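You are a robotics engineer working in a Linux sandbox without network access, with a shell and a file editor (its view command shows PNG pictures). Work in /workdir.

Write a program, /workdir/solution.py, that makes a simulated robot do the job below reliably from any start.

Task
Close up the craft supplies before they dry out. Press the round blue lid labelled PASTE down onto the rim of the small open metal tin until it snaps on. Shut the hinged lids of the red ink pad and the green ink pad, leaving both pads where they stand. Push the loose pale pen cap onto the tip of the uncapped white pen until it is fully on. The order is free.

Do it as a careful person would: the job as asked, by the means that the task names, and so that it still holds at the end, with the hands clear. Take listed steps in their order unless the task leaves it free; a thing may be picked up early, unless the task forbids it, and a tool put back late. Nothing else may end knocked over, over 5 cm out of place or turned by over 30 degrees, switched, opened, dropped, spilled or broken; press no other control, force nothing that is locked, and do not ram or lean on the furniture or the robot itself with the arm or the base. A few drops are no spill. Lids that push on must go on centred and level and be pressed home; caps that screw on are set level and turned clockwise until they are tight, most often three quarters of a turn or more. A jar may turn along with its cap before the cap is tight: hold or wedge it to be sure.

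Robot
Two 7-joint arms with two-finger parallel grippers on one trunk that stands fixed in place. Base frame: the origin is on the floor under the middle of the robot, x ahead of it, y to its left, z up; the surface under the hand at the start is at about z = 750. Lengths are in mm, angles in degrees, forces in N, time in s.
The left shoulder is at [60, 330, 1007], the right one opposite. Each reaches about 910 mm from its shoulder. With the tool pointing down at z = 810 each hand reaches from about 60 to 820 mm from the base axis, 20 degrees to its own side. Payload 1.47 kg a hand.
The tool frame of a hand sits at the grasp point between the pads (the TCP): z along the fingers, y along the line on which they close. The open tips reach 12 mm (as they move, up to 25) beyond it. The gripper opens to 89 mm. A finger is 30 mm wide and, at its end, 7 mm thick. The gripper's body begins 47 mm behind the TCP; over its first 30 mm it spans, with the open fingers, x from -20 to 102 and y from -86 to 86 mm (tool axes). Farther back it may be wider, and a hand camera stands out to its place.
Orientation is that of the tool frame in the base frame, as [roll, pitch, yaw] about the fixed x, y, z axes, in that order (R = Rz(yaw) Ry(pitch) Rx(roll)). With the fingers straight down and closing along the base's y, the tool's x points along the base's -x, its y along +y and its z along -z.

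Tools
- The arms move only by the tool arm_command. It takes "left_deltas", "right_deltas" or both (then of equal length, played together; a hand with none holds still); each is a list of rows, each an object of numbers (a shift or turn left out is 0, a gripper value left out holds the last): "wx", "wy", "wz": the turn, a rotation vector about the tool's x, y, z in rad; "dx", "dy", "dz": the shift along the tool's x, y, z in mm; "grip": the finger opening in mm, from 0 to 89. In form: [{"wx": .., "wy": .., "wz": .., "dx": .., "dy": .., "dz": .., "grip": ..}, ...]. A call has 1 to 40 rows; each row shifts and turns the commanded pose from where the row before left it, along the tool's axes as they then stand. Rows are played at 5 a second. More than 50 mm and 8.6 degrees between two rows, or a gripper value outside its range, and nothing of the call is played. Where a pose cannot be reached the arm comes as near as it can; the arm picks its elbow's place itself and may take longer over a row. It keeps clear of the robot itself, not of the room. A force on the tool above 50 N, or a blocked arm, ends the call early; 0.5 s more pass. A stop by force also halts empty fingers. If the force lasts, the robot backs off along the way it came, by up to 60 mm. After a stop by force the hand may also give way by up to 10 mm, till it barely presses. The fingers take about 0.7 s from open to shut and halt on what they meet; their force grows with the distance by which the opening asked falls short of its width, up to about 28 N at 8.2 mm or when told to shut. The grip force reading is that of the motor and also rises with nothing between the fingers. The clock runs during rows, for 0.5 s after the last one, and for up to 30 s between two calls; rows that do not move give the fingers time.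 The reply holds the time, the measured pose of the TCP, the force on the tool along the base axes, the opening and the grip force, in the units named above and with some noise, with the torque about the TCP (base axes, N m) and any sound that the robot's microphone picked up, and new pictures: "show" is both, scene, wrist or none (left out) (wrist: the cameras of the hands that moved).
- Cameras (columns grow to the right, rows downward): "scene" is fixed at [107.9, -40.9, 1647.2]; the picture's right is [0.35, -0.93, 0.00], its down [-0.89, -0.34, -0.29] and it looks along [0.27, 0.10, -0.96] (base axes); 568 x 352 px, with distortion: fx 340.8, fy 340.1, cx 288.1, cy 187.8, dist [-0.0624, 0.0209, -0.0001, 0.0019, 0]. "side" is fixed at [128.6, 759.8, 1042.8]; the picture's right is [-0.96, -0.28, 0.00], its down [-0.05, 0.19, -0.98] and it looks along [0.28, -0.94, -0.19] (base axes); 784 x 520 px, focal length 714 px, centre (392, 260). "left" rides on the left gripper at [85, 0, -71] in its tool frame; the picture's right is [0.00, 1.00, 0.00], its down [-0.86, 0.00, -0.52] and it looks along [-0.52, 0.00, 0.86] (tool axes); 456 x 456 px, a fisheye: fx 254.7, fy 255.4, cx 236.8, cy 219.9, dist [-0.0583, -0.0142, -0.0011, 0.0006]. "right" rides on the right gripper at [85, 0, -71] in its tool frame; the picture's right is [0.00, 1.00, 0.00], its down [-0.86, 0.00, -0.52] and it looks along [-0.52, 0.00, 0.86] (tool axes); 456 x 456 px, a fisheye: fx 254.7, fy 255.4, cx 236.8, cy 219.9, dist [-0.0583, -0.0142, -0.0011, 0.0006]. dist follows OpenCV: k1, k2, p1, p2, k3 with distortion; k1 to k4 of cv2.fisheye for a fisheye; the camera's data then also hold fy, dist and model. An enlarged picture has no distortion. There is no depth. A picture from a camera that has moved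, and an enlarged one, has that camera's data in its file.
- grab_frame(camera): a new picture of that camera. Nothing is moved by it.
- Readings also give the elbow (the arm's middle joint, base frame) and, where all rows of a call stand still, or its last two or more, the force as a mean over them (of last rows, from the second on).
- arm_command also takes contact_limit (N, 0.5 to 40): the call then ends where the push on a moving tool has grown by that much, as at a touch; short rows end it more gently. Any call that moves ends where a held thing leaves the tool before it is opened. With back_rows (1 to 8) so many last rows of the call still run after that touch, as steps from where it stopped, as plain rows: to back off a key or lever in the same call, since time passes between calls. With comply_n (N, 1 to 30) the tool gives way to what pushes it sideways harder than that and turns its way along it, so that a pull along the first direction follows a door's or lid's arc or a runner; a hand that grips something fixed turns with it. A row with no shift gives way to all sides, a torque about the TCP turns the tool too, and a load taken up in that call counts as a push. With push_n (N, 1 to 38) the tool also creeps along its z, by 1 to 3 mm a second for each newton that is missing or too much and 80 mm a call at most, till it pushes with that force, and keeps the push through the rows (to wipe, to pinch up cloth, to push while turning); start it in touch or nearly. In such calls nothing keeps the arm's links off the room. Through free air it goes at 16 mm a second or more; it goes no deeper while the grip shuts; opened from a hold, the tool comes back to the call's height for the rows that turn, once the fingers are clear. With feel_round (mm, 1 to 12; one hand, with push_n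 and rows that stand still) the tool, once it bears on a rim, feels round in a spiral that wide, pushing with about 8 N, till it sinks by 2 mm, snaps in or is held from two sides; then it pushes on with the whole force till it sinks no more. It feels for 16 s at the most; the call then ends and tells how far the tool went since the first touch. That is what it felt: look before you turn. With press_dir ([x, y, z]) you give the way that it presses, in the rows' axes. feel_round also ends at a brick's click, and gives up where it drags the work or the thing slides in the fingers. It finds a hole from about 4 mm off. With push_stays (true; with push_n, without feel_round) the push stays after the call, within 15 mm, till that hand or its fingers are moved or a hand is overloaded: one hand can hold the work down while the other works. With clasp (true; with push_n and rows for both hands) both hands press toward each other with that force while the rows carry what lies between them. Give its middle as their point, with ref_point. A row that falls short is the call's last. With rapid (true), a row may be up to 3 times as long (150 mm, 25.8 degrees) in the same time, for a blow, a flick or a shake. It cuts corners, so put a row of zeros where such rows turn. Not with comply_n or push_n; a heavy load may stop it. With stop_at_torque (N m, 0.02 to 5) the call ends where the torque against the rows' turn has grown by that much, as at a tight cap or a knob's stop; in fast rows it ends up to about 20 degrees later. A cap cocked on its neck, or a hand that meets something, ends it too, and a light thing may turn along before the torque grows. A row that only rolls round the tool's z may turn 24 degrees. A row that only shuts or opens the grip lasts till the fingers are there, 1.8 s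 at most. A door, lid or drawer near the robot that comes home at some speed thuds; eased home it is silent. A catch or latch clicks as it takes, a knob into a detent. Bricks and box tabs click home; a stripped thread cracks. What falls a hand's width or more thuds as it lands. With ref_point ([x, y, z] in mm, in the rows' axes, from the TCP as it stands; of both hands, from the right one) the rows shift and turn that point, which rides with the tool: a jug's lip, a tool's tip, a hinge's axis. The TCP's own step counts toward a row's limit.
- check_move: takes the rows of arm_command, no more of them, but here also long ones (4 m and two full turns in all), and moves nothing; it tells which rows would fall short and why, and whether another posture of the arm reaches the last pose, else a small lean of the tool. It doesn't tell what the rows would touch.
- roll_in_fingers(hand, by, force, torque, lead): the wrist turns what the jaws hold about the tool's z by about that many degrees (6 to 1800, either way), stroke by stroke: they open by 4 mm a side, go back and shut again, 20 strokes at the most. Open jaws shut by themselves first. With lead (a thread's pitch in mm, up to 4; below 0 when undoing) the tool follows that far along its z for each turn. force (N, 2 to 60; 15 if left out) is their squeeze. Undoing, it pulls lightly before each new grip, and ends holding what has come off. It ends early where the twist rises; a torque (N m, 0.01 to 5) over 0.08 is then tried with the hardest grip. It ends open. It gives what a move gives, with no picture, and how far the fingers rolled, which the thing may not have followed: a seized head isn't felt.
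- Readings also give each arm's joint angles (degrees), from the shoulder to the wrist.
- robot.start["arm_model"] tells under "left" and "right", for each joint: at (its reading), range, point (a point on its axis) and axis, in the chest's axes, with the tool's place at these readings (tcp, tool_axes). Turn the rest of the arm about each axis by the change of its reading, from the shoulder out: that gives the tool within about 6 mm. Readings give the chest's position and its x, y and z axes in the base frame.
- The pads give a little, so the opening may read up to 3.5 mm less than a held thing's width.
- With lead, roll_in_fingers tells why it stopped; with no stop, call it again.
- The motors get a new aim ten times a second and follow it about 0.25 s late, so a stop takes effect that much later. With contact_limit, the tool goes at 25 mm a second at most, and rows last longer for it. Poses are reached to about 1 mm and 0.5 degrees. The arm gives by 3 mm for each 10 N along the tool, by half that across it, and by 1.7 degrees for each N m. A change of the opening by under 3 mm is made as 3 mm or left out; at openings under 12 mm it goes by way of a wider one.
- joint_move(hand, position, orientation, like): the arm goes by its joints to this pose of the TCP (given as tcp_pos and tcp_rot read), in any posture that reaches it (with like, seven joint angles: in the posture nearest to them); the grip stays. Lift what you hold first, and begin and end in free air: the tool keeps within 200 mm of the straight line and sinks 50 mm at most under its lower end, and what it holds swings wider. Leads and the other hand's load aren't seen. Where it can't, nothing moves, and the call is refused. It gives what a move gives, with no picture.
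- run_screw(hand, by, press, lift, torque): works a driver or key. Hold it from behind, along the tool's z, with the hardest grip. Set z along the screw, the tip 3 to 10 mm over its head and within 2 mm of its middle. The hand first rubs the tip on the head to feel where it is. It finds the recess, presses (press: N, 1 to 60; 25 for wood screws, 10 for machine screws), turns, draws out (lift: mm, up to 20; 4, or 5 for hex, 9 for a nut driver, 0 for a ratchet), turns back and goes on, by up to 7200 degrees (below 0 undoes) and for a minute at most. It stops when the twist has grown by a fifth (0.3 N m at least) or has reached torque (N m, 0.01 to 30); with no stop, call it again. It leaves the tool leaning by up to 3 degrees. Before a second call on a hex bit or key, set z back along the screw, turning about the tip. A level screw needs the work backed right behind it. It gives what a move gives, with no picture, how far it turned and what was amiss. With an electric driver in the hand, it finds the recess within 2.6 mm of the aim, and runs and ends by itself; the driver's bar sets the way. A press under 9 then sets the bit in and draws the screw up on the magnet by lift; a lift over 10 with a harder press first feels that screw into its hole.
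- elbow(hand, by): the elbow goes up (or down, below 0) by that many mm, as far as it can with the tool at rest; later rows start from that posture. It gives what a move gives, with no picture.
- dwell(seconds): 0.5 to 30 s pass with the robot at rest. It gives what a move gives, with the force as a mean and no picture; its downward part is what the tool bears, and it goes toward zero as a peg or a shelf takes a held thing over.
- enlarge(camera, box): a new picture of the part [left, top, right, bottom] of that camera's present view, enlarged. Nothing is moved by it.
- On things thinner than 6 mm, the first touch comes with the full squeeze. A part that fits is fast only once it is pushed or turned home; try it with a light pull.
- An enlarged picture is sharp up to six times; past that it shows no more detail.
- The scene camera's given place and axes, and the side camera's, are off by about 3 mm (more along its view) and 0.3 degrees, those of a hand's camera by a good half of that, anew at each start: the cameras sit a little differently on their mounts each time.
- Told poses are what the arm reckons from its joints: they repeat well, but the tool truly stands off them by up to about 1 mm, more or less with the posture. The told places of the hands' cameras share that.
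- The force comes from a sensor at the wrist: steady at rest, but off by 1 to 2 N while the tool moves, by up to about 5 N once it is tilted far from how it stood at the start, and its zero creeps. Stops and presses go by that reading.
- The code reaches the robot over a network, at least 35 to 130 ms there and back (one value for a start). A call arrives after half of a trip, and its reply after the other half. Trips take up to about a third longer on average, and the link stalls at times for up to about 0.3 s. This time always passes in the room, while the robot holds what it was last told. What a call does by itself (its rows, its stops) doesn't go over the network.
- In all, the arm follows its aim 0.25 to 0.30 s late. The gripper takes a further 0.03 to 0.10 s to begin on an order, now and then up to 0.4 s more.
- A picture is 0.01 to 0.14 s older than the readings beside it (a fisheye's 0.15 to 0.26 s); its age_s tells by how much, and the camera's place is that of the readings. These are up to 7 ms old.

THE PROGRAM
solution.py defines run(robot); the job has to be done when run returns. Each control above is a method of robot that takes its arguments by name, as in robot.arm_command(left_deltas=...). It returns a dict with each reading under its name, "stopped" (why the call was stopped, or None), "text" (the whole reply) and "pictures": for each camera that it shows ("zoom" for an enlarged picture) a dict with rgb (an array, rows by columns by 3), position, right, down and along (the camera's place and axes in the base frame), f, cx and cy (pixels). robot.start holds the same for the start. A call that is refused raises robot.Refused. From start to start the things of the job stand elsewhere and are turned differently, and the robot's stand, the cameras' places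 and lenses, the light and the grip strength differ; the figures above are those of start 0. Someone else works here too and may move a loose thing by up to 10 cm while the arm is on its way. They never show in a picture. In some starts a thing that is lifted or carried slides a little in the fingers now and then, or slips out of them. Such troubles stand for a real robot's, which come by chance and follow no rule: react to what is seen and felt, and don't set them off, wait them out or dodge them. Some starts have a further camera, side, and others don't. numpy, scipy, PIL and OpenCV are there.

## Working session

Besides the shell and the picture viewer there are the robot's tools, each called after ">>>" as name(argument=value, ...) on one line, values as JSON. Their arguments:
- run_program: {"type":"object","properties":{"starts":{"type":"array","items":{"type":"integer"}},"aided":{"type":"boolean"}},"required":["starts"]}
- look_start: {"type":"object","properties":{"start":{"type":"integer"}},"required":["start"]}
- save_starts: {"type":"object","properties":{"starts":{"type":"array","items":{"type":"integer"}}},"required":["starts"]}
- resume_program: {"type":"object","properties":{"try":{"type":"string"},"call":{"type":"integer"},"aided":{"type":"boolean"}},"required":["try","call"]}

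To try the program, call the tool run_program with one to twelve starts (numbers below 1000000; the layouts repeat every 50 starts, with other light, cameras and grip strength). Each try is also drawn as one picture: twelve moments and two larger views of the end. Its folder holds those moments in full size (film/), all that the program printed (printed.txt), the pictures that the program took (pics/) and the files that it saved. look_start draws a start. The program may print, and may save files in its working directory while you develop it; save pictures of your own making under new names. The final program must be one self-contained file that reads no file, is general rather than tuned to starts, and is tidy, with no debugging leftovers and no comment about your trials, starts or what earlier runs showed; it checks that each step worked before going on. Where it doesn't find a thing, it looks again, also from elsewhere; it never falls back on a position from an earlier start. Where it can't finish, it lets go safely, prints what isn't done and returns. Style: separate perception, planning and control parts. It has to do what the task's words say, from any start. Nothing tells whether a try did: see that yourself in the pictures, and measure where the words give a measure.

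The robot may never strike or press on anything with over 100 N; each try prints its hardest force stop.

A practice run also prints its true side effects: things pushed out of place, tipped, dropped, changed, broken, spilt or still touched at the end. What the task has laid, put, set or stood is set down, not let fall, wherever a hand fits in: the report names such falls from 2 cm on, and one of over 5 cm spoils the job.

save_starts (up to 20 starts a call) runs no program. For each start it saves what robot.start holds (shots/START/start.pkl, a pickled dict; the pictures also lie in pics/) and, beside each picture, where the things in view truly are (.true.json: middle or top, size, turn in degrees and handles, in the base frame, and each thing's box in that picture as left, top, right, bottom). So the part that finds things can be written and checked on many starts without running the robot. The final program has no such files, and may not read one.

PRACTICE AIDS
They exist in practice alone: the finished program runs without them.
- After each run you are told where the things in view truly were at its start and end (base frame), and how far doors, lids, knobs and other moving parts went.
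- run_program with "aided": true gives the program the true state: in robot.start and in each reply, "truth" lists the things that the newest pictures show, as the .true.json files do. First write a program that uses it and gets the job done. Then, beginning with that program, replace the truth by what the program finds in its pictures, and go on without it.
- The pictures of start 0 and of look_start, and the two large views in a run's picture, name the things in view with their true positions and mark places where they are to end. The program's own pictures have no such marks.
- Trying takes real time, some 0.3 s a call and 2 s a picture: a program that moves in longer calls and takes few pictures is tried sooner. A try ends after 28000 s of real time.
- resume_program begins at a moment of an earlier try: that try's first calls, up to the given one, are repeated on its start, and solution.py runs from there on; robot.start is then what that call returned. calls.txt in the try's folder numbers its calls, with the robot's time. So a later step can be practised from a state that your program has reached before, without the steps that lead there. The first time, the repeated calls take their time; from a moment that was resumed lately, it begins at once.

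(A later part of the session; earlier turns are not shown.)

>>> run_program(starts=[15,16,17,19,21,22], aided=true)

```text
start 15: the program ran to its end; ended at 1217 s after 822 calls; force stops 0; side effects: none; picture: runs/026_start15/film.png
truly, at the start (base frame, mm): paste tin middle [585.0, -21.0, 761.0], turned -142.0 degrees; lid of the red ink pad middle [479.0, 150.0, 789.0], turned to 95.0 degrees (shut 0.0, open 125.0); lid of the green ink pad middle [478.0, -290.0, 789.0], turned to 95.0 degrees (shut 0.0, open 125.0); white pen middle [446.0, -43.0, 754.0], turned -102.0 degrees; leaf sticker middle [630.0, 151.0, 771.0], its own corners [[623.0, 164.0, 771.0], [623.0, 147.0, 770.0], [637.0, 137.0, 771.0], [636.0, 154.0, 771.0]], 100% lying open; orange flower sticker middle [627.0, 194.0, 771.0], its own corners [[614.0, 202.0, 771.0], [612.0, 189.0, 771.0], [638.0, 185.0, 771.0], [636.0, 204.0, 771.0]], 100% lying open; amber flower sticker middle [658.0, 167.0, 771.0], its own corners [[648.0, 179.0, 771.0], [646.0, 158.0, 771.0], [672.0, 161.0, 772.0], [669.0, 176.0, 772.0]], 100% lying open; pink flower sticker middle [649.0, 125.0, 771.0], its own corners [[641.0, 138.0, 771.0], [637.0, 118.0, 770.0], [657.0, 113.0, 771.0], [660.0, 133.0, 771.0]], 100% lying open; olive sprig sticker middle [663.0, 209.0, 772.0], its own corners [[655.0, 223.0, 772.0], [653.0, 194.0, 772.0], [670.0, 198.0, 772.0], [674.0, 223.0, 772.0]], 100% lying open; leaf sticker middle [688.0, 140.0, 772.0], its own corners [[682.0, 149.0, 772.0], [681.0, 126.0, 771.0], [693.0, 132.0, 772.0], [694.0, 153.0, 772.0]], 100% lying open; flower sticker book middle [684.0, 184.0, 761.0], turned -59.0 degrees; amber flower sticker middle [690.0, 236.0, 773.0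], its own corners [[680.0, 246.0, 773.0], [680.0, 226.0, 772.0], [700.0, 226.0, 773.0], [705.0, 240.0, 773.0]], 100% lying open; leaf sticker middle [708.0, 206.0, 773.0], its own corners [[696.0, 215.0, 773.0], [699.0, 203.0, 773.0], [720.0, 196.0, 773.0], [718.0, 210.0, 773.0]], 100% lying open; mint flower sticker middle [714.0, 162.0, 772.0], its own corners [[708.0, 174.0, 772.0], [706.0, 151.0, 772.0], [724.0, 153.0, 772.0], [723.0, 171.0, 773.0]], 100% lying open; red ink pad middle [440.0, 150.0, 756.0], turned -90.0 degrees; green elastic of the sticker book middle [691.0, 102.0, 755.0], its own corners [[665.0, 92.0, 751.0], [669.0, 80.0, 751.0], [684.0, 88.0, 752.0], [728.0, 133.0, 759.0]], 61% lying open
truly, at the end (base frame, mm): paste tin middle [585.0, -21.0, 761.0], turned -142.0 degrees; lid of the red ink pad middle [439.0, 150.0, 765.0], turned to -0.0 degrees (shut 0.0, open 125.0); lid of the green ink pad middle [439.0, -290.0, 765.0], turned to -0.0 degrees (shut 0.0, open 125.0); white pen middle [432.0, 29.0, 755.0], turned 38.0 degrees; green ink pad middle [439.0, -290.0, 756.0], turned -90.0 degrees; scrap of backing paper middle [585.0, -335.0, 751.0], its own corners [[565.0, -319.0, 752.0], [573.0, -358.0, 752.0], [605.0, -351.0, 751.0], [596.0, -312.0, 751.0]], 100% lying open; scrap of backing paper middle [610.0, -380.0, 751.0], its own corners [[594.0, -355.0, 752.0], [581.0, -373.0, 752.0], [626.0, -405.0, 753.0], [638.0, -387.0, 753.0]], 100% lying open; red ink pad middle [439.0, 150.0, 756.0], turned -90.0 degrees; buy gifts sticker middle [617.0, -263.0, 753.0], its own corners [[616.0, -250.0, 753.0], [605.0, -279.0, 753.0], [618.0, -275.0, 753.0], [630.0, -246.0, 753.0]], 100% lying open; cover of the dark sticker book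 middle [659.0, 347.0, 760.0], turned to -0.0 degrees (shut 0.0, open 183.0); dark sticker book middle [659.0, 346.0, 755.0], turned -57.0 degrees; red gift tag middle [620.0, 550.0, 751.0], turned -82.0 degrees; robin sticker middle [665.0, -291.0, 753.0], its own corners [[653.0, -281.0, 753.0], [654.0, -308.0, 753.0], [674.0, -305.0, 753.0], [675.0, -277.0, 753.0]], 100% lying open; orange flower sticker middle [627.0, 194.0, 771.0], its own corners [[614.0, 202.0, 771.0], [612.0, 189.0, 771.0], [638.0, 185.0, 771.0], [636.0, 204.0, 771.0]], 100% lying open; bake cookies sticker middle [654.0, -239.0, 753.0], its own corners [[654.0, -224.0, 753.0], [640.0, -259.0, 753.0], [654.0, -253.0, 753.0], [668.0, -218.0, 753.0]], 100% lying open; sticker palette board middle [674.0, -271.0, 751.0], turned -117.0 degrees
truly, parts that move: lid of the red ink pad turns from 0 (shut) to 125 (open) degrees: 95 at the start, 0 to 95 on the way, -0 at the end; lid of the green ink pad turns from 0 (shut) to 125 (open) degrees: 95 at the start, -0 to 95 on the way, -0 at the end; cover of the dark sticker book turns from 0 (shut) to 183 (open) degrees: -0 at the start, -0 to -0 on the way, -0 at the end; planner cover turns from 0 (shut) to 178 (open) degrees: -0 at the start, -0 to -0 on the way, -0 at the end
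While scrambling cap: the cap wasn't found.
While scrambling cap: the cap wasn't found.
While scrambling cap: the cap wasn't found.
While scrambling cap: the cap wasn't found.
While scrambling cap: the cap wasn't found.
While scrambling cap: the cap wasn't found.
While scrambling cap: the cap wasn't found.
END scrambled pen [444.0, -42.0, 754.0] -> [438.0, 26.0, 754.0] -52
END scrambled lid [470.0, -120.0, 758.0] -> [515.0, -103.0, 758.0] 
END ok [True, True, True, True]
END real 1401s calls 822

start 16: the program ran to its end; ended at 1226 s after 821 calls; force stops 0; side effects: none; picture: runs/026_start16/film.png
truly, at the start (base frame, mm): paste tin middle [425.0, 91.0, 761.0], turned -92.0 degrees; lid of the red ink pad middle [479.0, 200.0, 789.0], turned to 95.0 degrees (shut 0.0, open 125.0); lid of the green ink pad middle [478.0, -240.0, 789.0], turned to 95.0 degrees (shut 0.0, open 125.0); white pen middle [446.0, 7.0, 754.0], turned -102.0 degrees; red ink pad middle [440.0, 200.0, 756.0], turned -90.0 degrees; green ink pad middle [440.0, -240.0, 756.0], turned -90.0 degrees; leaf sticker middle [630.0, 201.0, 771.0], its own corners [[623.0, 214.0, 771.0], [623.0, 197.0, 770.0], [637.0, 187.0, 771.0], [636.0, 204.0, 771.0]], 100% lying open; white pen cap middle [371.0, -145.0, 755.0], turned -180.0 degrees; pink flower sticker middle [649.0, 175.0, 771.0], its own corners [[641.0, 188.0, 771.0], [637.0, 168.0, 770.0], [657.0, 163.0, 771.0], [660.0, 183.0, 771.0]], 100% lying open; paste tin lid middle [470.0, -70.0, 754.0], turned -90.0 degrees; orange flower sticker middle [627.0, 244.0, 771.0], its own corners [[614.0, 252.0, 771.0], [612.0, 239.0, 771.0], [638.0, 235.0, 771.0], [636.0, 254.0, 771.0]], 100% lying open; amber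 flower sticker middle [658.0, 217.0, 771.0], its own corners [[648.0, 229.0, 771.0], [646.0, 208.0, 771.0], [672.0, 211.0, 772.0], [669.0, 226.0, 772.0]], 100% lying open; leaf sticker middle [688.0, 190.0, 772.0], its own corners [[682.0, 199.0, 772.0], [681.0, 176.0, 771.0], [693.0, 182.0, 772.0], [694.0, 203.0, 772.0]], 100% lying open; olive sprig sticker middle [663.0, 259.0, 772.0], its own corners [[655.0, 273.0, 772.0], [653.0, 244.0, 772.0], [670.0, 248.0, 772.0], [674.0, 273.0, 772.0]], 100% lying open; green elastic of the sticker book middle [691.0, 152.0, 755.0], its own corners [[665.0, 142.0, 751.0], [669.0, 130.0, 751.0], [684.0, 138.0, 752.0], [728.0, 183.0, 759.0]], 61% lying open; scrap of backing paper middle [585.0, -285.0, 751.0], its own corners [[565.0, -269.0, 752.0], [573.0, -308.0, 752.0], [605.0, -301.0, 751.0], [596.0, -262.0, 751.0]], 100% lying open
truly, at the end (base frame, mm): paste tin middle [425.0, 92.0, 761.0], turned -92.0 degrees; lid of the red ink pad middle [439.0, 199.0, 765.0], turned to -0.0 degrees (shut 0.0, open 125.0); lid of the green ink pad middle [439.0, -240.0, 765.0], turned to -0.0 degrees (shut 0.0, open 125.0); white pen middle [493.0, -1.0, 755.0], turned 70.0 degrees; green ink pad middle [439.0, -240.0, 756.0], turned -90.0 degrees; red ink pad middle [439.0, 199.0, 756.0], turned -90.0 degrees; scrap of backing paper middle [585.0, -285.0, 751.0], its own corners [[565.0, -269.0, 752.0], [573.0, -308.0, 752.0], [605.0, -301.0, 751.0], [596.0, -262.0, 751.0]], 100% lying open; scrap of backing paper middle [610.0, -330.0, 751.0], its own corners [[594.0, -305.0, 752.0], [581.0, -323.0, 752.0], [626.0, -355.0, 753.0], [639.0, -337.0, 753.0]], 100% lying open; cover of the dark sticker book middle [659.0,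 397.0, 760.0], turned to -0.0 degrees (shut 0.0, open 183.0); dark sticker book middle [659.0, 396.0, 755.0], turned -57.0 degrees; orange flower sticker middle [627.0, 244.0, 771.0], its own corners [[614.0, 252.0, 771.0], [612.0, 239.0, 771.0], [638.0, 235.0, 771.0], [636.0, 254.0, 771.0]], 100% lying open; paste tin lid middle [425.0, 92.0, 771.0], turned -80.0 degrees; buy gifts sticker middle [617.0, -213.0, 753.0], its own corners [[616.0, -200.0, 753.0], [605.0, -229.0, 753.0], [618.0, -225.0, 753.0], [630.0, -196.0, 753.0]], 100% lying open; olive sprig sticker middle [663.0, 259.0, 772.0], its own corners [[655.0, 273.0, 772.0], [653.0, 244.0, 772.0], [670.0, 248.0, 772.0], [674.0, 273.0, 772.0]], 100% lying open; leaf sticker middle [630.0, 201.0, 771.0], its own corners [[623.0, 214.0, 771.0], [623.0, 197.0, 770.0], [637.0, 187.0, 771.0], [636.0, 204.0, 771.0]], 100% lying open; red gift tag middle [620.0, 600.0, 751.0], turned -82.0 degrees
truly, parts that move: lid of the red ink pad turns from 0 (shut) to 125 (open) degrees: 95 at the start, -0 to 95 on the way, -0 at the end; lid of the green ink pad turns from 0 (shut) to 125 (open) degrees: 95 at the start, -0 to 95 on the way, -0 at the end; cover of the dark sticker book turns from 0 (shut) to 183 (open) degrees: -0 at the start, -0 to -0 on the way, -0 at the end; cover of the flower sticker book turns from 91 (shut) to 0 (open) degrees: 0 at the start, 0 to 0 on the way, 0 at the end
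While scrambling cap: the cap wasn't found.
While scrambling cap: the cap wasn't found.
While scrambling cap: the cap wasn't found.
While scrambling cap: the cap wasn't found.
While scrambling cap: the cap wasn't found.
While scrambling cap: the cap wasn't found.
While scrambling cap: the cap wasn't found.
END scrambled pen [444.0, 8.0, 754.0] -> [498.0, 4.0, 754.0] -21
END scrambled lid [469.0, -70.0, 758.0] -> [473.0, -115.0, 758.0] 
END ok [True, True, True, True]
END real 1389s calls 821

start 17: the program ran to its end; ended at 795 s after 519 calls; force stops 0; side effects: none; picture: runs/026_start17/film.png
truly, at the start (base frame, mm): paste tin middle [393.0, 82.0, 761.0], turned -170.0 degrees; lid of the red ink pad middle [429.0, 200.0, 789.0], turned to 95.0 degrees (shut 0.0, open 125.0); lid of the green ink pad middle [428.0, -240.0, 789.0], turned to 95.0 degrees (shut 0.0, open 125.0); white pen middle [396.0, 8.0, 754.0], turned -102.0 degrees; leaf sticker middle [580.0, 201.0, 771.0], its own corners [[573.0, 214.0, 771.0], [573.0, 197.0, 770.0], [587.0, 187.0, 771.0], [586.0, 204.0, 771.0]], 100% lying open; pink flower sticker middle [599.0, 175.0, 771.0], its own corners [[591.0, 188.0, 771.0], [587.0, 168.0, 770.0], [607.0, 163.0, 771.0], [610.0, 183.0, 771.0]], 100% lying open; red ink pad middle [390.0, 200.0, 756.0], turned -90.0 degrees; orange flower sticker middle [577.0, 244.0, 771.0], its own corners [[564.0, 252.0, 771.0], [562.0, 239.0, 771.0], [588.0, 235.0, 771.0], [586.0, 254.0, 771.0]], 100% lying open; amber flower sticker middle [608.0, 217.0, 771.0], its own corners [[598.0, 229.0, 771.0], [596.0, 208.0, 771.0], [622.0, 211.0, 772.0], [619.0, 226.0, 772.0]], 100% lying open; leaf sticker middle [638.0, 190.0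, 772.0], its own corners [[632.0, 199.0, 772.0], [631.0, 176.0, 771.0], [643.0, 182.0, 772.0], [644.0, 203.0, 772.0]], 100% lying open; green elastic of the sticker book middle [641.0, 152.0, 755.0], its own corners [[615.0, 142.0, 751.0], [619.0, 130.0, 751.0], [634.0, 138.0, 752.0], [678.0, 183.0, 759.0]], 61% lying open; olive sprig sticker middle [613.0, 259.0, 772.0], its own corners [[605.0, 273.0, 772.0], [603.0, 244.0, 772.0], [620.0, 248.0, 772.0], [624.0, 273.0, 772.0]], 100% lying open; flower sticker book middle [634.0, 234.0, 761.0], turned -59.0 degrees; green ink pad middle [390.0, -240.0, 756.0], turned -90.0 degrees; mint flower sticker middle [664.0, 212.0, 772.0], its own corners [[658.0, 224.0, 772.0], [656.0, 201.0, 772.0], [674.0, 203.0, 772.0], [673.0, 221.0, 773.0]], 100% lying open; leaf sticker middle [658.0, 256.0, 773.0], its own corners [[646.0, 265.0, 773.0], [649.0, 253.0, 773.0], [670.0, 246.0, 773.0], [668.0, 260.0, 773.0]], 100% lying open
truly, at the end (base frame, mm): paste tin middle [393.0, 81.0, 761.0], turned -170.0 degrees; lid of the red ink pad middle [389.0, 200.0, 765.0], turned to -0.0 degrees (shut 0.0, open 125.0); lid of the green ink pad middle [389.0, -240.0, 765.0], turned to -0.0 degrees (shut 0.0, open 125.0); white pen middle [333.0, -44.0, 755.0], turned -65.0 degrees; green ink pad middle [389.0, -240.0, 756.0], turned -89.0 degrees; scrap of backing paper middle [560.0, -330.0, 751.0], its own corners [[544.0, -305.0, 752.0], [531.0, -323.0, 752.0], [576.0, -355.0, 753.0], [589.0, -337.0, 753.0]], 100% lying open; scrap of backing paper middle [535.0, -285.0, 751.0], its own corners [[515.0, -269.0, 752.0], [523.0, -308.0, 752.0], [555.0, -301.0, 751.0], [546.0, -262.0, 751.0]], 100% lying open; red ink pad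 middle [389.0, 200.0, 756.0], turned -90.0 degrees; cover of the dark sticker book middle [609.0, 397.0, 760.0], turned to -0.0 degrees (shut 0.0, open 183.0); dark sticker book middle [609.0, 396.0, 755.0], turned -57.0 degrees; orange flower sticker middle [577.0, 244.0, 771.0], its own corners [[564.0, 252.0, 771.0], [562.0, 239.0, 771.0], [588.0, 235.0, 771.0], [586.0, 254.0, 771.0]], 100% lying open; olive sprig sticker middle [613.0, 259.0, 772.0], its own corners [[605.0, 273.0, 772.0], [603.0, 244.0, 772.0], [620.0, 248.0, 772.0], [624.0, 273.0, 772.0]], 100% lying open; buy gifts sticker middle [567.0, -213.0, 753.0], its own corners [[566.0, -200.0, 753.0], [555.0, -229.0, 753.0], [568.0, -225.0, 753.0], [580.0, -196.0, 753.0]], 100% lying open; leaf sticker middle [580.0, 201.0, 771.0], its own corners [[573.0, 214.0, 771.0], [573.0, 197.0, 770.0], [587.0, 187.0, 771.0], [586.0, 204.0, 771.0]], 100% lying open; amber flower sticker middle [640.0, 286.0, 773.0], its own corners [[630.0, 296.0, 773.0], [630.0, 276.0, 772.0], [650.0, 276.0, 773.0], [655.0, 290.0, 773.0]], 100% lying open; red gift tag middle [570.0, 600.0, 751.0], turned -82.0 degrees
truly, parts that move: lid of the red ink pad turns from 0 (shut) to 125 (open) degrees: 95 at the start, -0 to 95 on the way, -0 at the end; lid of the green ink pad turns from 0 (shut) to 125 (open) degrees: 95 at the start, -0 to 95 on the way, -0 at the end; cover of the dark sticker book turns from 0 (shut) to 183 (open) degrees: -0 at the start, -0 to -0 on the way, -0 at the end
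While scrambling pen: the pen isn't in the fingers.
END scrambled pen [367.0, 13.0, 754.0] -> [308.0, -41.0, 754.0] 17
While scrambling cap: the cap wasn't found.
END scrambled cap [320.0, -146.0, 755.0] -> [372.0, -128.0, 755.0] 97
END scrambled lid [420.0, -70.0, 759.0] -> [479.0, -71.0, 759.0] 
While pen: the cap isn't in the fingers.
While pen: the cap isn't in the fingers.
END ok [True, True, True, True]
END real 930s calls 519

start 19: the program ran to its end; ended at 1258 s after 839 calls; force stops 1, the hardest at 93 N; side effects: none; picture: runs/026_start19/film.png
truly, at the start (base frame, mm): paste tin middle [612.0, 25.0, 761.0], turned 45.0 degrees; lid of the red ink pad middle [479.0, 200.0, 789.0], turned to 95.0 degrees (shut 0.0, open 125.0); lid of the green ink pad middle [478.0, -240.0, 789.0], turned to 95.0 degrees (shut 0.0, open 125.0); white pen middle [446.0, 7.0, 754.0], turned -102.0 degrees; scrap of backing paper middle [585.0, -285.0, 751.0], its own corners [[565.0, -269.0, 752.0], [573.0, -308.0, 752.0], [605.0, -301.0, 751.0], [596.0, -262.0, 751.0]], 100% lying open; buy gifts sticker middle [617.0, -213.0, 753.0], its own corners [[616.0, -200.0, 753.0], [605.0, -229.0, 753.0], [618.0, -225.0, 753.0], [630.0, -196.0, 753.0]], 100% lying open; scrap of backing paper middle [610.0, -330.0, 751.0], its own corners [[594.0, -305.0, 752.0], [581.0, -323.0, 752.0], [626.0, -355.0, 753.0], [639.0, -337.0, 753.0]], 100% lying open; robin sticker middle [665.0, -241.0, 753.0], its own corners [[653.0, -231.0, 753.0], [654.0, -258.0, 753.0], [674.0, -255.0, 753.0], [675.0, -227.0, 753.0]], 100% lying open; green ink pad middle [440.0, -240.0, 756.0], turned -90.0 degrees; bake cookies sticker middle [654.0, -189.0, 753.0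], its own corners [[654.0, -174.0, 753.0], [640.0, -209.0, 753.0], [654.0, -203.0, 753.0], [668.0, -168.0, 753.0]], 100% lying open; sticker palette board middle [674.0, -221.0, 751.0], turned -117.0 degrees; holly sticker middle [686.0, -200.0, 753.0], its own corners [[677.0, -193.0, 753.0], [681.0, -217.0, 753.0], [690.0, -215.0, 753.0], [696.0, -187.0, 753.0]], 100% lying open; fir tree sticker middle [703.0, -261.0, 753.0], its own corners [[690.0, -247.0, 753.0], [689.0, -266.0, 753.0], [716.0, -273.0, 753.0], [716.0, -256.0, 753.0]], 100% lying open; wrap presents sticker middle [725.0, -220.0, 753.0], its own corners [[715.0, -208.0, 753.0], [713.0, -229.0, 753.0], [734.0, -231.0, 753.0], [736.0, -210.0, 753.0]], 100% lying open; red ink pad middle [440.0, 200.0, 756.0], turned -90.0 degrees; paste tin lid middle [470.0, -70.0, 754.0], turned -90.0 degrees
truly, at the end (base frame, mm): paste tin middle [612.0, 26.0, 761.0], turned 45.0 degrees; lid of the red ink pad middle [438.0, 200.0, 765.0], turned to -0.0 degrees (shut 0.0, open 125.0); lid of the green ink pad middle [439.0, -240.0, 765.0], turned to -0.0 degrees (shut 0.0, open 125.0); white pen middle [466.0, -9.0, 755.0], turned 43.0 degrees; green ink pad middle [439.0, -240.0, 756.0], turned -90.0 degrees; red ink pad middle [438.0, 200.0, 756.0], turned -90.0 degrees; scrap of backing paper middle [585.0, -285.0, 751.0], its own corners [[565.0, -269.0, 752.0], [573.0, -308.0, 752.0], [605.0, -301.0, 751.0], [596.0, -262.0, 751.0]], 100% lying open; scrap of backing paper middle [610.0, -330.0, 751.0], its own corners [[594.0, -305.0, 752.0], [581.0, -323.0, 752.0], [626.0, -355.0, 753.0], [639.0, -337.0, 753.0]], 100% lying open; cover of the dark sticker book middle [659.0, 397.0, 760.0], turned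 to -0.0 degrees (shut 0.0, open 183.0); dark sticker book middle [659.0, 396.0, 755.0], turned -57.0 degrees; orange flower sticker middle [627.0, 244.0, 771.0], its own corners [[614.0, 252.0, 771.0], [612.0, 239.0, 771.0], [638.0, 235.0, 771.0], [636.0, 254.0, 771.0]], 100% lying open; buy gifts sticker middle [617.0, -213.0, 753.0], its own corners [[616.0, -200.0, 753.0], [605.0, -229.0, 753.0], [618.0, -225.0, 753.0], [630.0, -196.0, 753.0]], 100% lying open; olive sprig sticker middle [663.0, 259.0, 772.0], its own corners [[655.0, 273.0, 772.0], [653.0, 244.0, 772.0], [670.0, 248.0, 772.0], [674.0, 273.0, 772.0]], 100% lying open; leaf sticker middle [630.0, 201.0, 771.0], its own corners [[623.0, 214.0, 771.0], [623.0, 197.0, 770.0], [637.0, 187.0, 771.0], [636.0, 204.0, 771.0]], 100% lying open; red gift tag middle [620.0, 600.0, 751.0], turned -82.0 degrees; amber flower sticker middle [690.0, 286.0, 773.0], its own corners [[680.0, 296.0, 773.0], [680.0, 276.0, 772.0], [700.0, 276.0, 773.0], [705.0, 290.0, 773.0]], 100% lying open
truly, parts that move: lid of the red ink pad turns from 0 (shut) to 125 (open) degrees: 95 at the start, -0 to 95 on the way, -0 at the end; lid of the green ink pad turns from 0 (shut) to 125 (open) degrees: 95 at the start, -0 to 95 on the way, -0 at the end; cover of the dark sticker book turns from 0 (shut) to 183 (open) degrees: -0 at the start, -0 to -0 on the way, -0 at the end; sprung leg of the tweezers turns from 0 (shut) to 4 (open) degrees: -0 at the start, -0 to -0 on the way, -0 at the end
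END scrambled lid [469.0, -69.0, 759.0] -> [382.0, -44.0, 759.0] 
While scrambling cap: the cap wasn't found.
While scrambling cap: the cap wasn't found.
While scrambling cap: the cap wasn't found.
While scrambling cap: the cap wasn't found.
While scrambling cap: the cap wasn't found.
While scrambling cap: the cap wasn't found.
While scrambling cap: the cap wasn't found.
END scrambled pen [444.0, 7.0, 754.0] -> [480.0, -17.0, 754.0] -47
END ok [True, True, True, True]
END real 1446s calls 839

start 21: the program ran to its end; ended at 1265 s after 828 calls; force stops 0; side effects: none; picture: runs/026_start21/film.png
truly, at the start (base frame, mm): paste tin middle [612.0, -5.0, 761.0], turned -124.0 degrees; lid of the red ink pad middle [479.0, 150.0, 789.0], turned to 95.0 degrees (shut 0.0, open 125.0); lid of the green ink pad middle [478.0, -290.0, 789.0], turned to 95.0 degrees (shut 0.0, open 125.0); white pen middle [446.0, -43.0, 754.0], turned -102.0 degrees; scrap of backing paper middle [585.0, -335.0, 751.0], its own corners [[565.0, -319.0, 752.0], [573.0, -358.0, 752.0], [605.0, -351.0, 751.0], [596.0, -312.0, 751.0]], 100% lying open; green ink pad middle [440.0, -290.0, 756.0], turned -90.0 degrees; scrap of backing paper middle [610.0, -380.0, 751.0], its own corners [[594.0, -355.0, 752.0], [581.0, -373.0, 752.0], [626.0, -405.0, 753.0], [638.0, -387.0, 753.0]], 100% lying open; buy gifts sticker middle [617.0, -263.0, 753.0], its own corners [[616.0, -250.0, 753.0], [605.0, -279.0, 753.0], [618.0, -275.0, 753.0], [630.0, -246.0, 753.0]], 100% lying open; robin sticker middle [665.0, -291.0, 753.0], its own corners [[653.0, -281.0, 753.0], [654.0, -308.0, 753.0], [674.0, -305.0, 753.0], [675.0, -277.0, 753.0]], 100% lying open; bake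 cookies sticker middle [654.0, -239.0, 753.0], its own corners [[654.0, -224.0, 753.0], [640.0, -259.0, 753.0], [654.0, -253.0, 753.0], [668.0, -218.0, 753.0]], 100% lying open; sticker palette board middle [674.0, -271.0, 751.0], turned -117.0 degrees; red ink pad middle [440.0, 150.0, 756.0], turned -90.0 degrees; fir tree sticker middle [703.0, -311.0, 753.0], its own corners [[690.0, -297.0, 753.0], [689.0, -316.0, 753.0], [716.0, -323.0, 753.0], [716.0, -306.0, 753.0]], 100% lying open; holly sticker middle [686.0, -250.0, 753.0], its own corners [[677.0, -243.0, 753.0], [681.0, -267.0, 753.0], [690.0, -265.0, 753.0], [696.0, -237.0, 753.0]], 100% lying open; white pen cap middle [371.0, -195.0, 755.0], turned -180.0 degrees; wrap presents sticker middle [725.0, -270.0, 753.0], its own corners [[715.0, -258.0, 753.0], [713.0, -279.0, 753.0], [734.0, -281.0, 753.0], [736.0, -260.0, 753.0]], 100% lying open
truly, at the end (base frame, mm): paste tin middle [612.0, -5.0, 761.0], turned -124.0 degrees; lid of the red ink pad middle [438.0, 150.0, 765.0], turned to -0.0 degrees (shut 0.0, open 125.0); lid of the green ink pad middle [440.0, -290.0, 765.0], turned to -0.0 degrees (shut 0.0, open 125.0); white pen middle [372.0, 3.0, 755.0], turned 51.0 degrees; green ink pad middle [440.0, -290.0, 756.0], turned -90.0 degrees; scrap of backing paper middle [585.0, -335.0, 751.0], its own corners [[565.0, -319.0, 752.0], [573.0, -358.0, 752.0], [605.0, -351.0, 751.0], [596.0, -312.0, 751.0]], 100% lying open; scrap of backing paper middle [610.0, -380.0, 751.0], its own corners [[594.0, -355.0, 752.0], [581.0, -373.0, 752.0], [626.0, -405.0, 753.0], [638.0, -387.0, 753.0]], 100% lying open; red ink pad middle [438.0, 150.0, 756.0], turned -91.0 degrees; buy gifts sticker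 middle [617.0, -263.0, 753.0], its own corners [[616.0, -250.0, 753.0], [605.0, -279.0, 753.0], [618.0, -275.0, 753.0], [630.0, -246.0, 753.0]], 100% lying open; cover of the dark sticker book middle [659.0, 347.0, 760.0], turned to -0.0 degrees (shut 0.0, open 183.0); red gift tag middle [620.0, 550.0, 751.0], turned -82.0 degrees; dark sticker book middle [659.0, 346.0, 755.0], turned -57.0 degrees; robin sticker middle [665.0, -291.0, 753.0], its own corners [[653.0, -281.0, 753.0], [654.0, -308.0, 753.0], [674.0, -305.0, 753.0], [675.0, -277.0, 753.0]], 100% lying open; orange flower sticker middle [627.0, 194.0, 771.0], its own corners [[614.0, 202.0, 771.0], [612.0, 189.0, 771.0], [638.0, 185.0, 771.0], [636.0, 204.0, 771.0]], 100% lying open; bake cookies sticker middle [654.0, -239.0, 753.0], its own corners [[654.0, -224.0, 753.0], [640.0, -259.0, 753.0], [654.0, -253.0, 753.0], [668.0, -218.0, 753.0]], 100% lying open; sticker palette board middle [674.0, -271.0, 751.0], turned -117.0 degrees
truly, parts that move: lid of the red ink pad turns from 0 (shut) to 125 (open) degrees: 95 at the start, -0 to 95 on the way, -0 at the end; lid of the green ink pad turns from 0 (shut) to 125 (open) degrees: 95 at the start, -0 to 95 on the way, -0 at the end; cover of the dark sticker book turns from 0 (shut) to 183 (open) degrees: -0 at the start, -0 to -0 on the way, -0 at the end
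END scrambled lid [470.0, -120.0, 758.0] -> [540.0, -148.0, 758.0] 
While scrambling cap: the cap wasn't found.
While scrambling cap: the cap wasn't found.
While scrambling cap: the cap wasn't found.
While scrambling cap: the cap wasn't found.
While scrambling cap: the cap wasn't found.
While scrambling cap: the cap wasn't found.
While scrambling cap: the cap wasn't found.
END scrambled pen [444.0, -42.0, 754.0] -> [378.0, 1.0, 754.0] -39
END ok [True, True, True, True]
END real 1406s calls 828

start 22: the program ran to its end; ended at 1259 s after 880 calls; force stops 0; side effects: none; picture: runs/026_start22/film.png
truly, at the start (base frame, mm): paste tin middle [624.0, -3.0, 761.0], turned -138.0 degrees; lid of the red ink pad middle [479.0, 250.0, 789.0], turned to 95.0 degrees (shut 0.0, open 125.0); lid of the green ink pad middle [478.0, -190.0, 789.0], turned to 95.0 degrees (shut 0.0, open 125.0); white pen middle [446.0, 57.0, 754.0], turned -102.0 degrees; red ink pad middle [440.0, 250.0, 756.0], turned -90.0 degrees; leaf sticker middle [630.0, 251.0, 771.0], its own corners [[623.0, 264.0, 771.0], [623.0, 247.0, 770.0], [637.0, 237.0, 771.0], [636.0, 254.0, 771.0]], 100% lying open; orange flower sticker middle [627.0, 294.0, 771.0], its own corners [[614.0, 302.0, 771.0], [612.0, 289.0, 771.0], [638.0, 285.0, 771.0], [636.0, 304.0, 771.0]], 100% lying open; pink flower sticker middle [649.0, 225.0, 771.0], its own corners [[641.0, 238.0, 771.0], [637.0, 218.0, 770.0], [657.0, 213.0, 771.0], [660.0, 233.0, 771.0]], 100% lying open; amber flower sticker middle [658.0, 267.0, 771.0], its own corners [[648.0, 279.0, 771.0], [646.0, 258.0, 771.0], [672.0, 261.0, 772.0], [669.0, 276.0, 772.0]], 100% lying open; olive sprig sticker middle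 [663.0, 309.0, 772.0], its own corners [[655.0, 323.0, 772.0], [653.0, 294.0, 772.0], [670.0, 298.0, 772.0], [674.0, 323.0, 772.0]], 100% lying open; leaf sticker middle [688.0, 240.0, 772.0], its own corners [[682.0, 249.0, 772.0], [681.0, 226.0, 771.0], [693.0, 232.0, 772.0], [694.0, 253.0, 772.0]], 100% lying open; flower sticker book middle [684.0, 284.0, 761.0], turned -59.0 degrees; amber flower sticker middle [690.0, 336.0, 773.0], its own corners [[680.0, 346.0, 773.0], [680.0, 326.0, 772.0], [700.0, 326.0, 773.0], [705.0, 340.0, 773.0]], 100% lying open; green elastic of the sticker book middle [691.0, 202.0, 755.0], its own corners [[665.0, 192.0, 751.0], [669.0, 180.0, 751.0], [684.0, 188.0, 752.0], [728.0, 233.0, 759.0]], 61% lying open; green ink pad middle [440.0, -190.0, 756.0], turned -90.0 degrees; leaf sticker middle [708.0, 306.0, 773.0], its own corners [[696.0, 315.0, 773.0], [699.0, 303.0, 773.0], [720.0, 296.0, 773.0], [718.0, 310.0, 773.0]], 100% lying open
truly, at the end (base frame, mm): paste tin middle [624.0, -3.0, 761.0], turned -138.0 degrees; lid of the red ink pad middle [439.0, 250.0, 765.0], turned to -0.0 degrees (shut 0.0, open 125.0); lid of the green ink pad middle [438.0, -190.0, 765.0], turned to -0.0 degrees (shut 0.0, open 125.0); white pen middle [513.0, 51.0, 755.0], turned 25.0 degrees; red ink pad middle [439.0, 250.0, 756.0], turned -90.0 degrees; green ink pad middle [438.0, -190.0, 756.0], turned -90.0 degrees; orange flower sticker middle [627.0, 294.0, 771.0], its own corners [[614.0, 302.0, 771.0], [612.0, 289.0, 771.0], [638.0, 285.0, 771.0], [636.0, 304.0, 771.0]], 100% lying open; scrap of backing paper middle [610.0, -280.0, 751.0], its own corners [[594.0, -255.0, 752.0], [581.0, -273.0, 752.0], [626.0, -305.0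, 753.0], [639.0, -287.0, 753.0]], 100% lying open; scrap of backing paper middle [585.0, -235.0, 751.0], its own corners [[565.0, -219.0, 752.0], [573.0, -258.0, 752.0], [605.0, -251.0, 751.0], [596.0, -212.0, 751.0]], 100% lying open; cover of the dark sticker book middle [659.0, 447.0, 760.0], turned to -0.0 degrees (shut 0.0, open 183.0); leaf sticker middle [630.0, 251.0, 771.0], its own corners [[623.0, 264.0, 771.0], [623.0, 247.0, 770.0], [637.0, 237.0, 771.0], [636.0, 254.0, 771.0]], 100% lying open; dark sticker book middle [659.0, 446.0, 755.0], turned -57.0 degrees; olive sprig sticker middle [663.0, 309.0, 772.0], its own corners [[655.0, 323.0, 772.0], [653.0, 294.0, 772.0], [670.0, 298.0, 772.0], [674.0, 323.0, 772.0]], 100% lying open; amber flower sticker middle [658.0, 267.0, 771.0], its own corners [[648.0, 279.0, 771.0], [646.0, 258.0, 771.0], [672.0, 261.0, 772.0], [669.0, 276.0, 772.0]], 100% lying open; amber flower sticker middle [690.0, 336.0, 773.0], its own corners [[680.0, 346.0, 773.0], [680.0, 326.0, 772.0], [700.0, 326.0, 773.0], [705.0, 340.0, 773.0]], 100% lying open; pink flower sticker middle [649.0, 225.0, 771.0], its own corners [[641.0, 238.0, 771.0], [637.0, 218.0, 770.0], [657.0, 213.0, 771.0], [660.0, 233.0, 771.0]], 100% lying open
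truly, parts that move: lid of the red ink pad turns from 0 (shut) to 125 (open) degrees: 95 at the start, -0 to 95 on the way, -0 at the end; lid of the green ink pad turns from 0 (shut) to 125 (open) degrees: 95 at the start, -0 to 95 on the way, -0 at the end; cover of the dark sticker book turns from 0 (shut) to 183 (open) degrees: -0 at the start, -0 to -0 on the way, -0 at the end; sprung leg of the tweezers turns from 0 (shut) to 4 (open) degrees: -0 at the start, -0 to -0 on the way, -0 at the end
END scrambled lid [469.0, -21.0, 759.0] -> [391.0, -15.0, 759.0] 
END scrambled pen [445.0, 58.0, 754.0] -> [522.0, 45.0, 754.0] -35
While scrambling cap: the cap wasn't found.
While scrambling cap: the cap wasn't found.
While scrambling cap: the cap wasn't found.
While scrambling cap: the cap wasn't found.
While scrambling cap: the cap wasn't found.
While scrambling cap: the cap wasn't found.
While scrambling cap: the cap wasn't found.
END ok [True, True, True, True]
END real 1461s calls 880
```

```bash
cd /workdir && n=$(grep -n -i "force on the tool\|stopped in row" runs/026_start19/log.txt | head -1 | cut -d: -f1); grep -n -i "force on the tool\|stopped in row" runs/026_start19/log.txt | cut -c1-400; sed -n "$((n-12)),$((n+10))p" runs/026_start19/log.txt | cut -c1-330
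```

```text
719:#779 1170s R grip<close_on<grasp<bring_cap      [369.1, -152.8, 776.9] y90.1 F[-0.2, 0.1, -0.6] w9.6 stops so far: 1, the hardest at 93 N | stopped in row 1 (right hand): the force on the tool passed its limit at 93 N (the readings are from after the stop); the commanded pose is now the measured one
#767 1154s R grip<look<locate<locate_pen        [471.6, -4.9, 898.4] y132.3 F[0.1, 0.2, -1.0] w88.8 
   v768 MEASURE pen [482.0, -17.0, 754.0] -> [479.3, -15.6, 754.5] y-47.4 s0.89 o0 ov0 n[0.0, 0.0]  T[481.0, -18.0, 754.0] y-138.0 t90
#769 1156s R lift_clear<travel<look<locate      [471.2, -5.4, 930.4] y132.3 F[0.0, 0.2, -1.1] w88.8 
#770 1158s R swing<travel<look<locate           [368.3, -144.7, 930.2] y89.6 F[0.3, 0.4, -1.1] w88.8 q[29, -19, 2, 142, 1, 57, 121] 
#771 1160s R travel<look<locate<bring_cap       [368.6, -144.5, 848.6] y90.1 F[0.0, 0.3, -1.1] w88.8 
   v772 MEASURE cap [369.0, -146.0, 755.0] -> [369.5, -144.8, 755.0] y90.0 s0.70 o0 ov0 n[0.0, 0.0]  T[371.0, -145.0, 755.0] y-180.0 t90
#773 1161s R travel<grasp<bring_cap<cap_pen     [369.2, -152.6, 813.4] y90.1 F[0.2, 0.2, -1.0] w88.8 
#774 1162s R grip<grasp<bring_cap<cap_pen       [369.2, -152.8, 813.2] y90.1 F[0.1, 0.2, -1.1] w21.6 
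#775 1165s R touch_down<grasp<bring_cap<cap_pen [369.1, -152.5, 782.0] y90.1 F[0.1, 0.4, -1.0] w21.6 
#776 1167s R touch_down<grasp<bring_cap<cap_pen [369.2, -152.5, 775.4] y90.1 F[0.2, 0.3, -1.0] w21.6 CONTACT
#777 1168s R touch_down<grasp<bring_cap<cap_pen [369.3, -152.5, 775.3] y90.1 F[-0.5, -0.3, 1.7] w21.6 
#778 1169s R grasp<bring_cap<cap_pen            [369.3, -152.7, 776.5] y90.1 F[0.2, 0.3, -1.1] w21.6 
#779 1170s R grip<close_on<grasp<bring_cap      [369.1, -152.8, 776.9] y90.1 F[-0.2, 0.1, -0.6] w9.6 stops so far: 1, the hardest at 93 N | stopped in row 1 (right hand): the force on the tool passed its limit at 93 N (the readings are from after the stop); the commanded pose is now the measured one
#780 1171s R rise<carry<bring_cap<cap_pen       [369.0, -152.7, 793.2] y90.1 F[0.2, 0.2, -1.2] w9.6 stops so far: 1, the hardest at 93 N
#781 1173s R turn_to<carry<bring_cap<cap_pen    [369.0, -152.7, 793.0] y132.5 F[0.2, 0.3, -1.3] w9.6 stops so far: 1, the hardest at 93 N
#782 1176s R carry<bring_cap<cap_pen            [551.7, -94.1, 793.1] y132.4 F[0.2, 0.4, -1.0] w9.6 stops so far: 1, the hardest at 93 N
#783 1177s R pivot<bring_cap<cap_pen            [546.7, -89.1, 800.3] y132.5 F[0.2, 0.4, -1.0] w9.6 stops so far: 1, the hardest at 93 N
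#784 1179s R touch_down<bring_cap<cap_pen       [547.0, -88.9, 789.7] y132.5 F[0.2, 0.3, -0.9] w9.6 stops so far: 1, the hardest at 93 N
#785 1182s R touch_down<bring_cap<cap_pen       [547.2, -88.7, 779.3] y132.5 F[0.1, 0.3, -0.5] w9.6 CONTACT
#786 1183s R touch_down<bring_cap<cap_pen       [547.3, -88.7, 779.3] y132.6 F[-0.2, -0.2, 1.5] w9.6 stops so far: 1, the hardest at 93 N
#787 1184s R bring_cap<cap_pen                  [546.7, -88.6, 779.8] y132.5 F[0.1, 0.4, -0.9] w9.6 stops so far: 1, the hardest at 93 N
#788 1188s L swing<travel<back_pen<cap_pen      [407.1, 62.8, 930.5] y-47.5 F[0.4, -0.4, -0.3] w88.8 q[31, -3, 7, 127, 0, 57, 170] oF[0.3, 0.2, -0.8] stops so far: 1, the hardest at 93 N
#789 1189s L travel<back_pen<cap_pen            [406.4, 63.7, 900.3] y-47.5 F[0.5, -0.4, 0.0] w88.8 oF[0.3, 0.3, -0.8] stops so far: 1, the hardest at 93 N
```

```bash
cd /workdir && grep -E "MEASURE cap|LEADS cap" runs/026_start19/log.txt | head -14 | cut -c1-170; echo; grep -n -E "While|MEASURE (pen|cap)|left the tool|LEADS (cap|pen)|JOB" runs/026_start17/log.txt | cut -c1-230 | head -60
```

```text
   LEADS cap [([369.0, -146.0], 0.59), ([770.0, 326.0], 0.43), ([621.0, -168.0], 0.41)]
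   v086 MEASURE cap [369.0, -146.0, 755.0] -> None  T[371.0, -145.0, 755.0] y-180.0 t90
   LEADS cap [([369.0, -147.0], 0.57)]
   v091 MEASURE cap [369.0, -147.0, 755.0] -> None  T[371.0, -145.0, 755.0] y-180.0 t90
   v096 MEASURE cap [770.0, 326.0, 755.0] -> None  T[371.0, -145.0, 755.0] y-180.0 t90
   v101 MEASURE cap [621.0, -168.0, 755.0] -> None  T[371.0, -145.0, 755.0] y-180.0 t90
   LEADS cap [([369.0, -146.0], 0.58), ([622.0, -166.0], 0.42), ([770.0, 326.0], 0.42)]
   v119 MEASURE cap [369.0, -146.0, 755.0] -> None  T[371.0, -145.0, 755.0] y-180.0 t90
   v121 MEASURE cap [369.0, -146.0, 755.0] -> None  T[371.0, -145.0, 755.0] y-180.0 t90
   v125 MEASURE cap [622.0, -166.0, 755.0] -> None  T[371.0, -145.0, 755.0] y-180.0 t90
   v130 MEASURE cap [770.0, 326.0, 755.0] -> None  T[371.0, -145.0, 755.0] y-180.0 t90
   LEADS cap [([369.0, -144.0], 0.72), ([614.0, 146.0], 0.43), ([448.0, -272.0], 0.38)]
   v151 MEASURE cap [369.0, -146.0, 755.0] -> None  T[371.0, -145.0, 755.0] y-180.0 t90
   v153 MEASURE cap [369.0, -144.0, 755.0] -> None  T[371.0, -145.0, 755.0] y-180.0 t90

16:   LEADS pen [([392.0, 9.0], 0.76), ([350.0, 18.0], 0.61), ([435.0, 0.0], 0.51)]
17:   LEADS cap [([320.0, -146.0], 0.49), ([717.0, 328.0], 0.45), ([520.0, 212.0], 0.43)]
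68:   v068 MEASURE pen [392.0, 9.0, 754.0] -> [394.4, 7.8, 754.5] y-11.4 s0.67 o0 ov0 n[0.0, 0.0]  T[396.0, 8.0, 754.0] y-102.0 t90
70:   v070 MEASURE pen [394.0, 8.0, 754.0] -> [394.7, 7.9, 754.5] y-11.6 s0.67 o0 ov0 n[0.0, 0.0]  T[396.0, 8.0, 754.0] y-102.0 t90
80:#80 142s L carry<set_down<scramble            [341.9, 19.8, 810.3] y-167.0 F[-0.1, -0.1, -0.1] w0.0 stopped in row 4 (left hand): the held thing left the tool; the commanded pose is now the measured one
81:While scrambling pen: the pen isn't in the fingers.
88:   v087 MEASURE pen [342.0, 20.0, 754.0] -> [369.3, 13.2, 754.5] y13.2 s0.76 o0 ov0 n[0.0, 0.0]  T[369.0, 13.0, 755.0] y-77.0 t90
90:   v089 MEASURE pen [369.0, 13.0, 754.0] -> [367.2, 12.5, 754.5] y13.0 s0.71 o0 ov0 n[0.0, 0.0]  T[369.0, 13.0, 755.0] y-77.0 t90
114:   v112 MEASURE cap [320.0, -146.0, 755.0] -> None  T[321.0, -145.0, 755.0] y-180.0 t90
119:   LEADS cap [([320.0, -144.0], 0.52)]
123:   v121 MEASURE cap [320.0, -144.0, 755.0] -> None  T[321.0, -145.0, 755.0] y-180.0 t90
127:   v125 MEASURE cap [717.0, 328.0, 755.0] -> None  T[321.0, -145.0, 755.0] y-180.0 t90
131:   v129 MEASURE cap [520.0, 212.0, 755.0] -> None  T[321.0, -145.0, 755.0] y-180.0 t90
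141:   LEADS cap [([321.0, -146.0], 0.5), ([717.0, 328.0], 0.45), ([522.0, 211.0], 0.41)]
144:   v147 MEASURE cap [320.0, -146.0, 755.0] -> None  T[321.0, -145.0, 755.0] y-180.0 t90
146:   v149 MEASURE cap [321.0, -146.0, 755.0] -> None  T[321.0, -145.0, 755.0] y-180.0 t90
150:   v153 MEASURE cap [717.0, 328.0, 755.0] -> None  T[321.0, -145.0, 755.0] y-180.0 t90
154:   v157 MEASURE cap [522.0, 211.0, 755.0] -> None  T[321.0, -145.0, 755.0] y-180.0 t90
166:   LEADS cap [([320.0, -144.0], 0.62), ([381.0, -276.0], 0.42), ([561.0, 146.0], 0.41)]
169:   v177 MEASURE cap [320.0, -146.0, 755.0] -> None  T[321.0, -145.0, 755.0] y-180.0 t90
171:   v179 MEASURE cap [320.0, -144.0, 755.0] -> None  T[321.0, -145.0, 755.0] y-180.0 t90
176:   v184 MEASURE cap [381.0, -276.0, 755.0] -> None  T[321.0, -145.0, 755.0] y-180.0 t90
181:   v189 MEASURE cap [561.0, 146.0, 755.0] -> None  T[321.0, -145.0, 755.0] y-180.0 t90
182:While scrambling cap: the cap wasn't found.
186:   v193 MEASURE cap [320.0, -146.0, 755.0] -> None  T[321.0, -145.0, 755.0] y-180.0 t90
190:   LEADS cap [([320.0, -144.0], 0.52)]
194:   v201 MEASURE cap [320.0, -144.0, 755.0] -> [319.8, -145.8, 755.0] y90.0 s0.51 o0 ov0 n[0.0, 0.0]  T[321.0, -145.0, 755.0] y-180.0 t90
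236:   ==== JOB
303:   v307 MEASURE pen [392.0, 9.0, 754.0] -> None  T[310.0, -41.0, 754.0] y-73.0 t90
306:   LEADS pen [([310.0, -40.0], 0.66), ([351.0, -28.0], 0.51), ([272.0, -52.0], 0.37)]
309:   v313 MEASURE pen [310.0, -40.0, 754.0] -> [310.3, -40.8, 754.5] y16.8 s0.78 o0 ov0 n[0.0, 0.0]  T[310.0, -41.0, 754.0] y-73.0 t90
332:   v336 MEASURE pen [340.0, -41.0, 754.0] -> [338.3, -42.3, 754.5] y24.6 s0.84 o0 ov0 n[0.0, 0.0]  T[340.0, -41.0, 754.0] y-65.0 t90
336:   v340 MEASURE cap [320.0, -146.0, 755.0] -> None  T[370.0, -128.0, 755.0] y-173.0 t90
341:   LEADS cap [([369.0, -128.0], 0.52)]
345:   v349 MEASURE cap [369.0, -128.0, 755.0] -> [369.0, -128.3, 755.0] y97.0 s0.70 o0 ov0 n[0.0, 0.0]  T[370.0, -128.0, 755.0] y-173.0 t90
354:#358 552s L turn_to<carry<bring_cap<cap_pen    [370.2, -136.9, 793.7] y136.5 F[0.2, -0.4, 0.1] w0.0 stopped in row 4 (left hand): the held thing left the tool; the commanded pose is now the measured one
355:While pen: the cap isn't in the fingers.
362:   v365 MEASURE pen [338.0, -42.0, 754.0] -> [338.4, -42.0, 754.5] y24.8 s0.86 o0 ov0 n[0.0, 0.0]  T[340.0, -41.0, 754.0] y-65.0 t90
366:   v369 MEASURE cap [370.0, -137.0, 755.0] -> None  T[346.0, -138.0, 754.0] y-161.0 t90
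370:   LEADS cap [([346.0, -138.0], 0.49)]
374:   v377 MEASURE cap [346.0, -138.0, 755.0] -> [346.9, -139.0, 755.0] y-71.0 s0.72 o0 ov0 n[0.0, 0.0]  T[346.0, -138.0, 754.0] y-161.0 t90
378:   v381 MEASURE cap [347.0, -139.0, 755.0] -> [347.3, -139.2, 755.0] y109.0 s0.72 o0 ov0 n[0.0, 0.0]  T[346.0, -138.0, 754.0] y-161.0 t90
382:   v385 MEASURE cap [347.0, -139.0, 755.0] -> [347.6, -138.6, 755.0] y-71.0 s0.72 o0 ov0 n[0.0, 0.0]  T[346.0, -138.0, 754.0] y-161.0 t90
386:   v389 MEASURE cap [348.0, -139.0, 755.0] -> [346.8, -139.3, 755.0] y109.0 s0.73 o0 ov0 n[0.0, 0.0]  T[346.0, -138.0, 754.0] y-161.0 t90
390:   v393 MEASURE cap [717.0, 328.0, 755.0] -> None  T[346.0, -138.0, 754.0] y-161.0 t90
394:   v397 MEASURE cap [520.0, 212.0, 755.0] -> None  T[346.0, -138.0, 754.0] y-161.0 t90
404:   LEADS cap [([345.0, -136.0], 0.56), ([717.0, 326.0], 0.44), ([522.0, 212.0], 0.42)]
407:   v415 MEASURE cap [347.0, -139.0, 755.0] -> [347.1, -138.8, 755.0] y-71.0 s0.69 o0 ov0 n[0.0, 0.0]  T[346.0, -138.0, 754.0] y-161.0 t90
411:   v419 MEASURE cap [347.0, -139.0, 755.0] -> [347.0, -139.3, 755.0] y109.0 s0.72 o0 ov0 n[0.0, 0.0]  T[346.0, -138.0, 754.0] y-161.0 t90
415:   v423 MEASURE cap [347.0, -139.0, 755.0] -> [347.0, -138.6, 755.0] y-71.0 s0.72 o0 ov0 n[0.0, 0.0]  T[346.0, -138.0, 754.0] y-161.0 t90
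419:   v427 MEASURE cap [347.0, -139.0, 755.0] -> [347.3, -139.3, 755.0] y108.0 s0.75 o0 ov0 n[0.0, 0.0]  T[346.0, -138.0, 754.0] y-161.0 t90
423:   v431 MEASURE cap [345.0, -136.0, 755.0] -> [346.4, -137.3, 755.0] y109.0 s0.70 o0 ov0 n[0.0, 0.0]  T[346.0, -138.0, 754.0] y-161.0 t90
431:#439 681s L rise<carry<bring_cap<cap_pen       [349.2, -145.3, 793.3] y109.2 F[0.5, -0.6, 0.1] w0.0 stopped in row 3 (left hand): the held thing left the tool; the commanded pose is now the measured one
434:While pen: the cap isn't in the fingers.
441:   v448 MEASURE pen [338.0, -42.0, 754.0] -> [338.6, -41.9, 754.5] y24.8 s0.85 o0 ov0 n[0.0, 0.0]  T[340.0, -41.0, 754.0] y-65.0 t90
445:   v452 MEASURE cap [435.0, 3.0, 755.0] -> None  T[367.0, -127.0, 755.0] y21.0 t90
448:   LEADS cap [([366.0, -126.0], 0.38)]
451:   v458 MEASURE cap [366.0, -126.0, 755.0] -> [366.7, -127.4, 755.0] y111.0 s0.70 o0 ov0 n[0.0, 0.0]  T[367.0, -127.0, 755.0] y21.0 t90
469:   v476 MEASURE pen [339.0, -42.0, 754.0] -> [340.2, -41.3, 754.5] y24.8 s0.94 o0 ov0 n[0.0, 0.0]  T[340.0, -41.0, 754.0] y-65.0 t90
510:   v517 MEASURE pen [339.0, -42.0, 754.0] -> [332.1, -44.3, 754.5] y25.8 s0.76 o0 ov43 n[0.0, 0.0]  T[333.0, -44.0, 755.0] y-65.0 t90
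```

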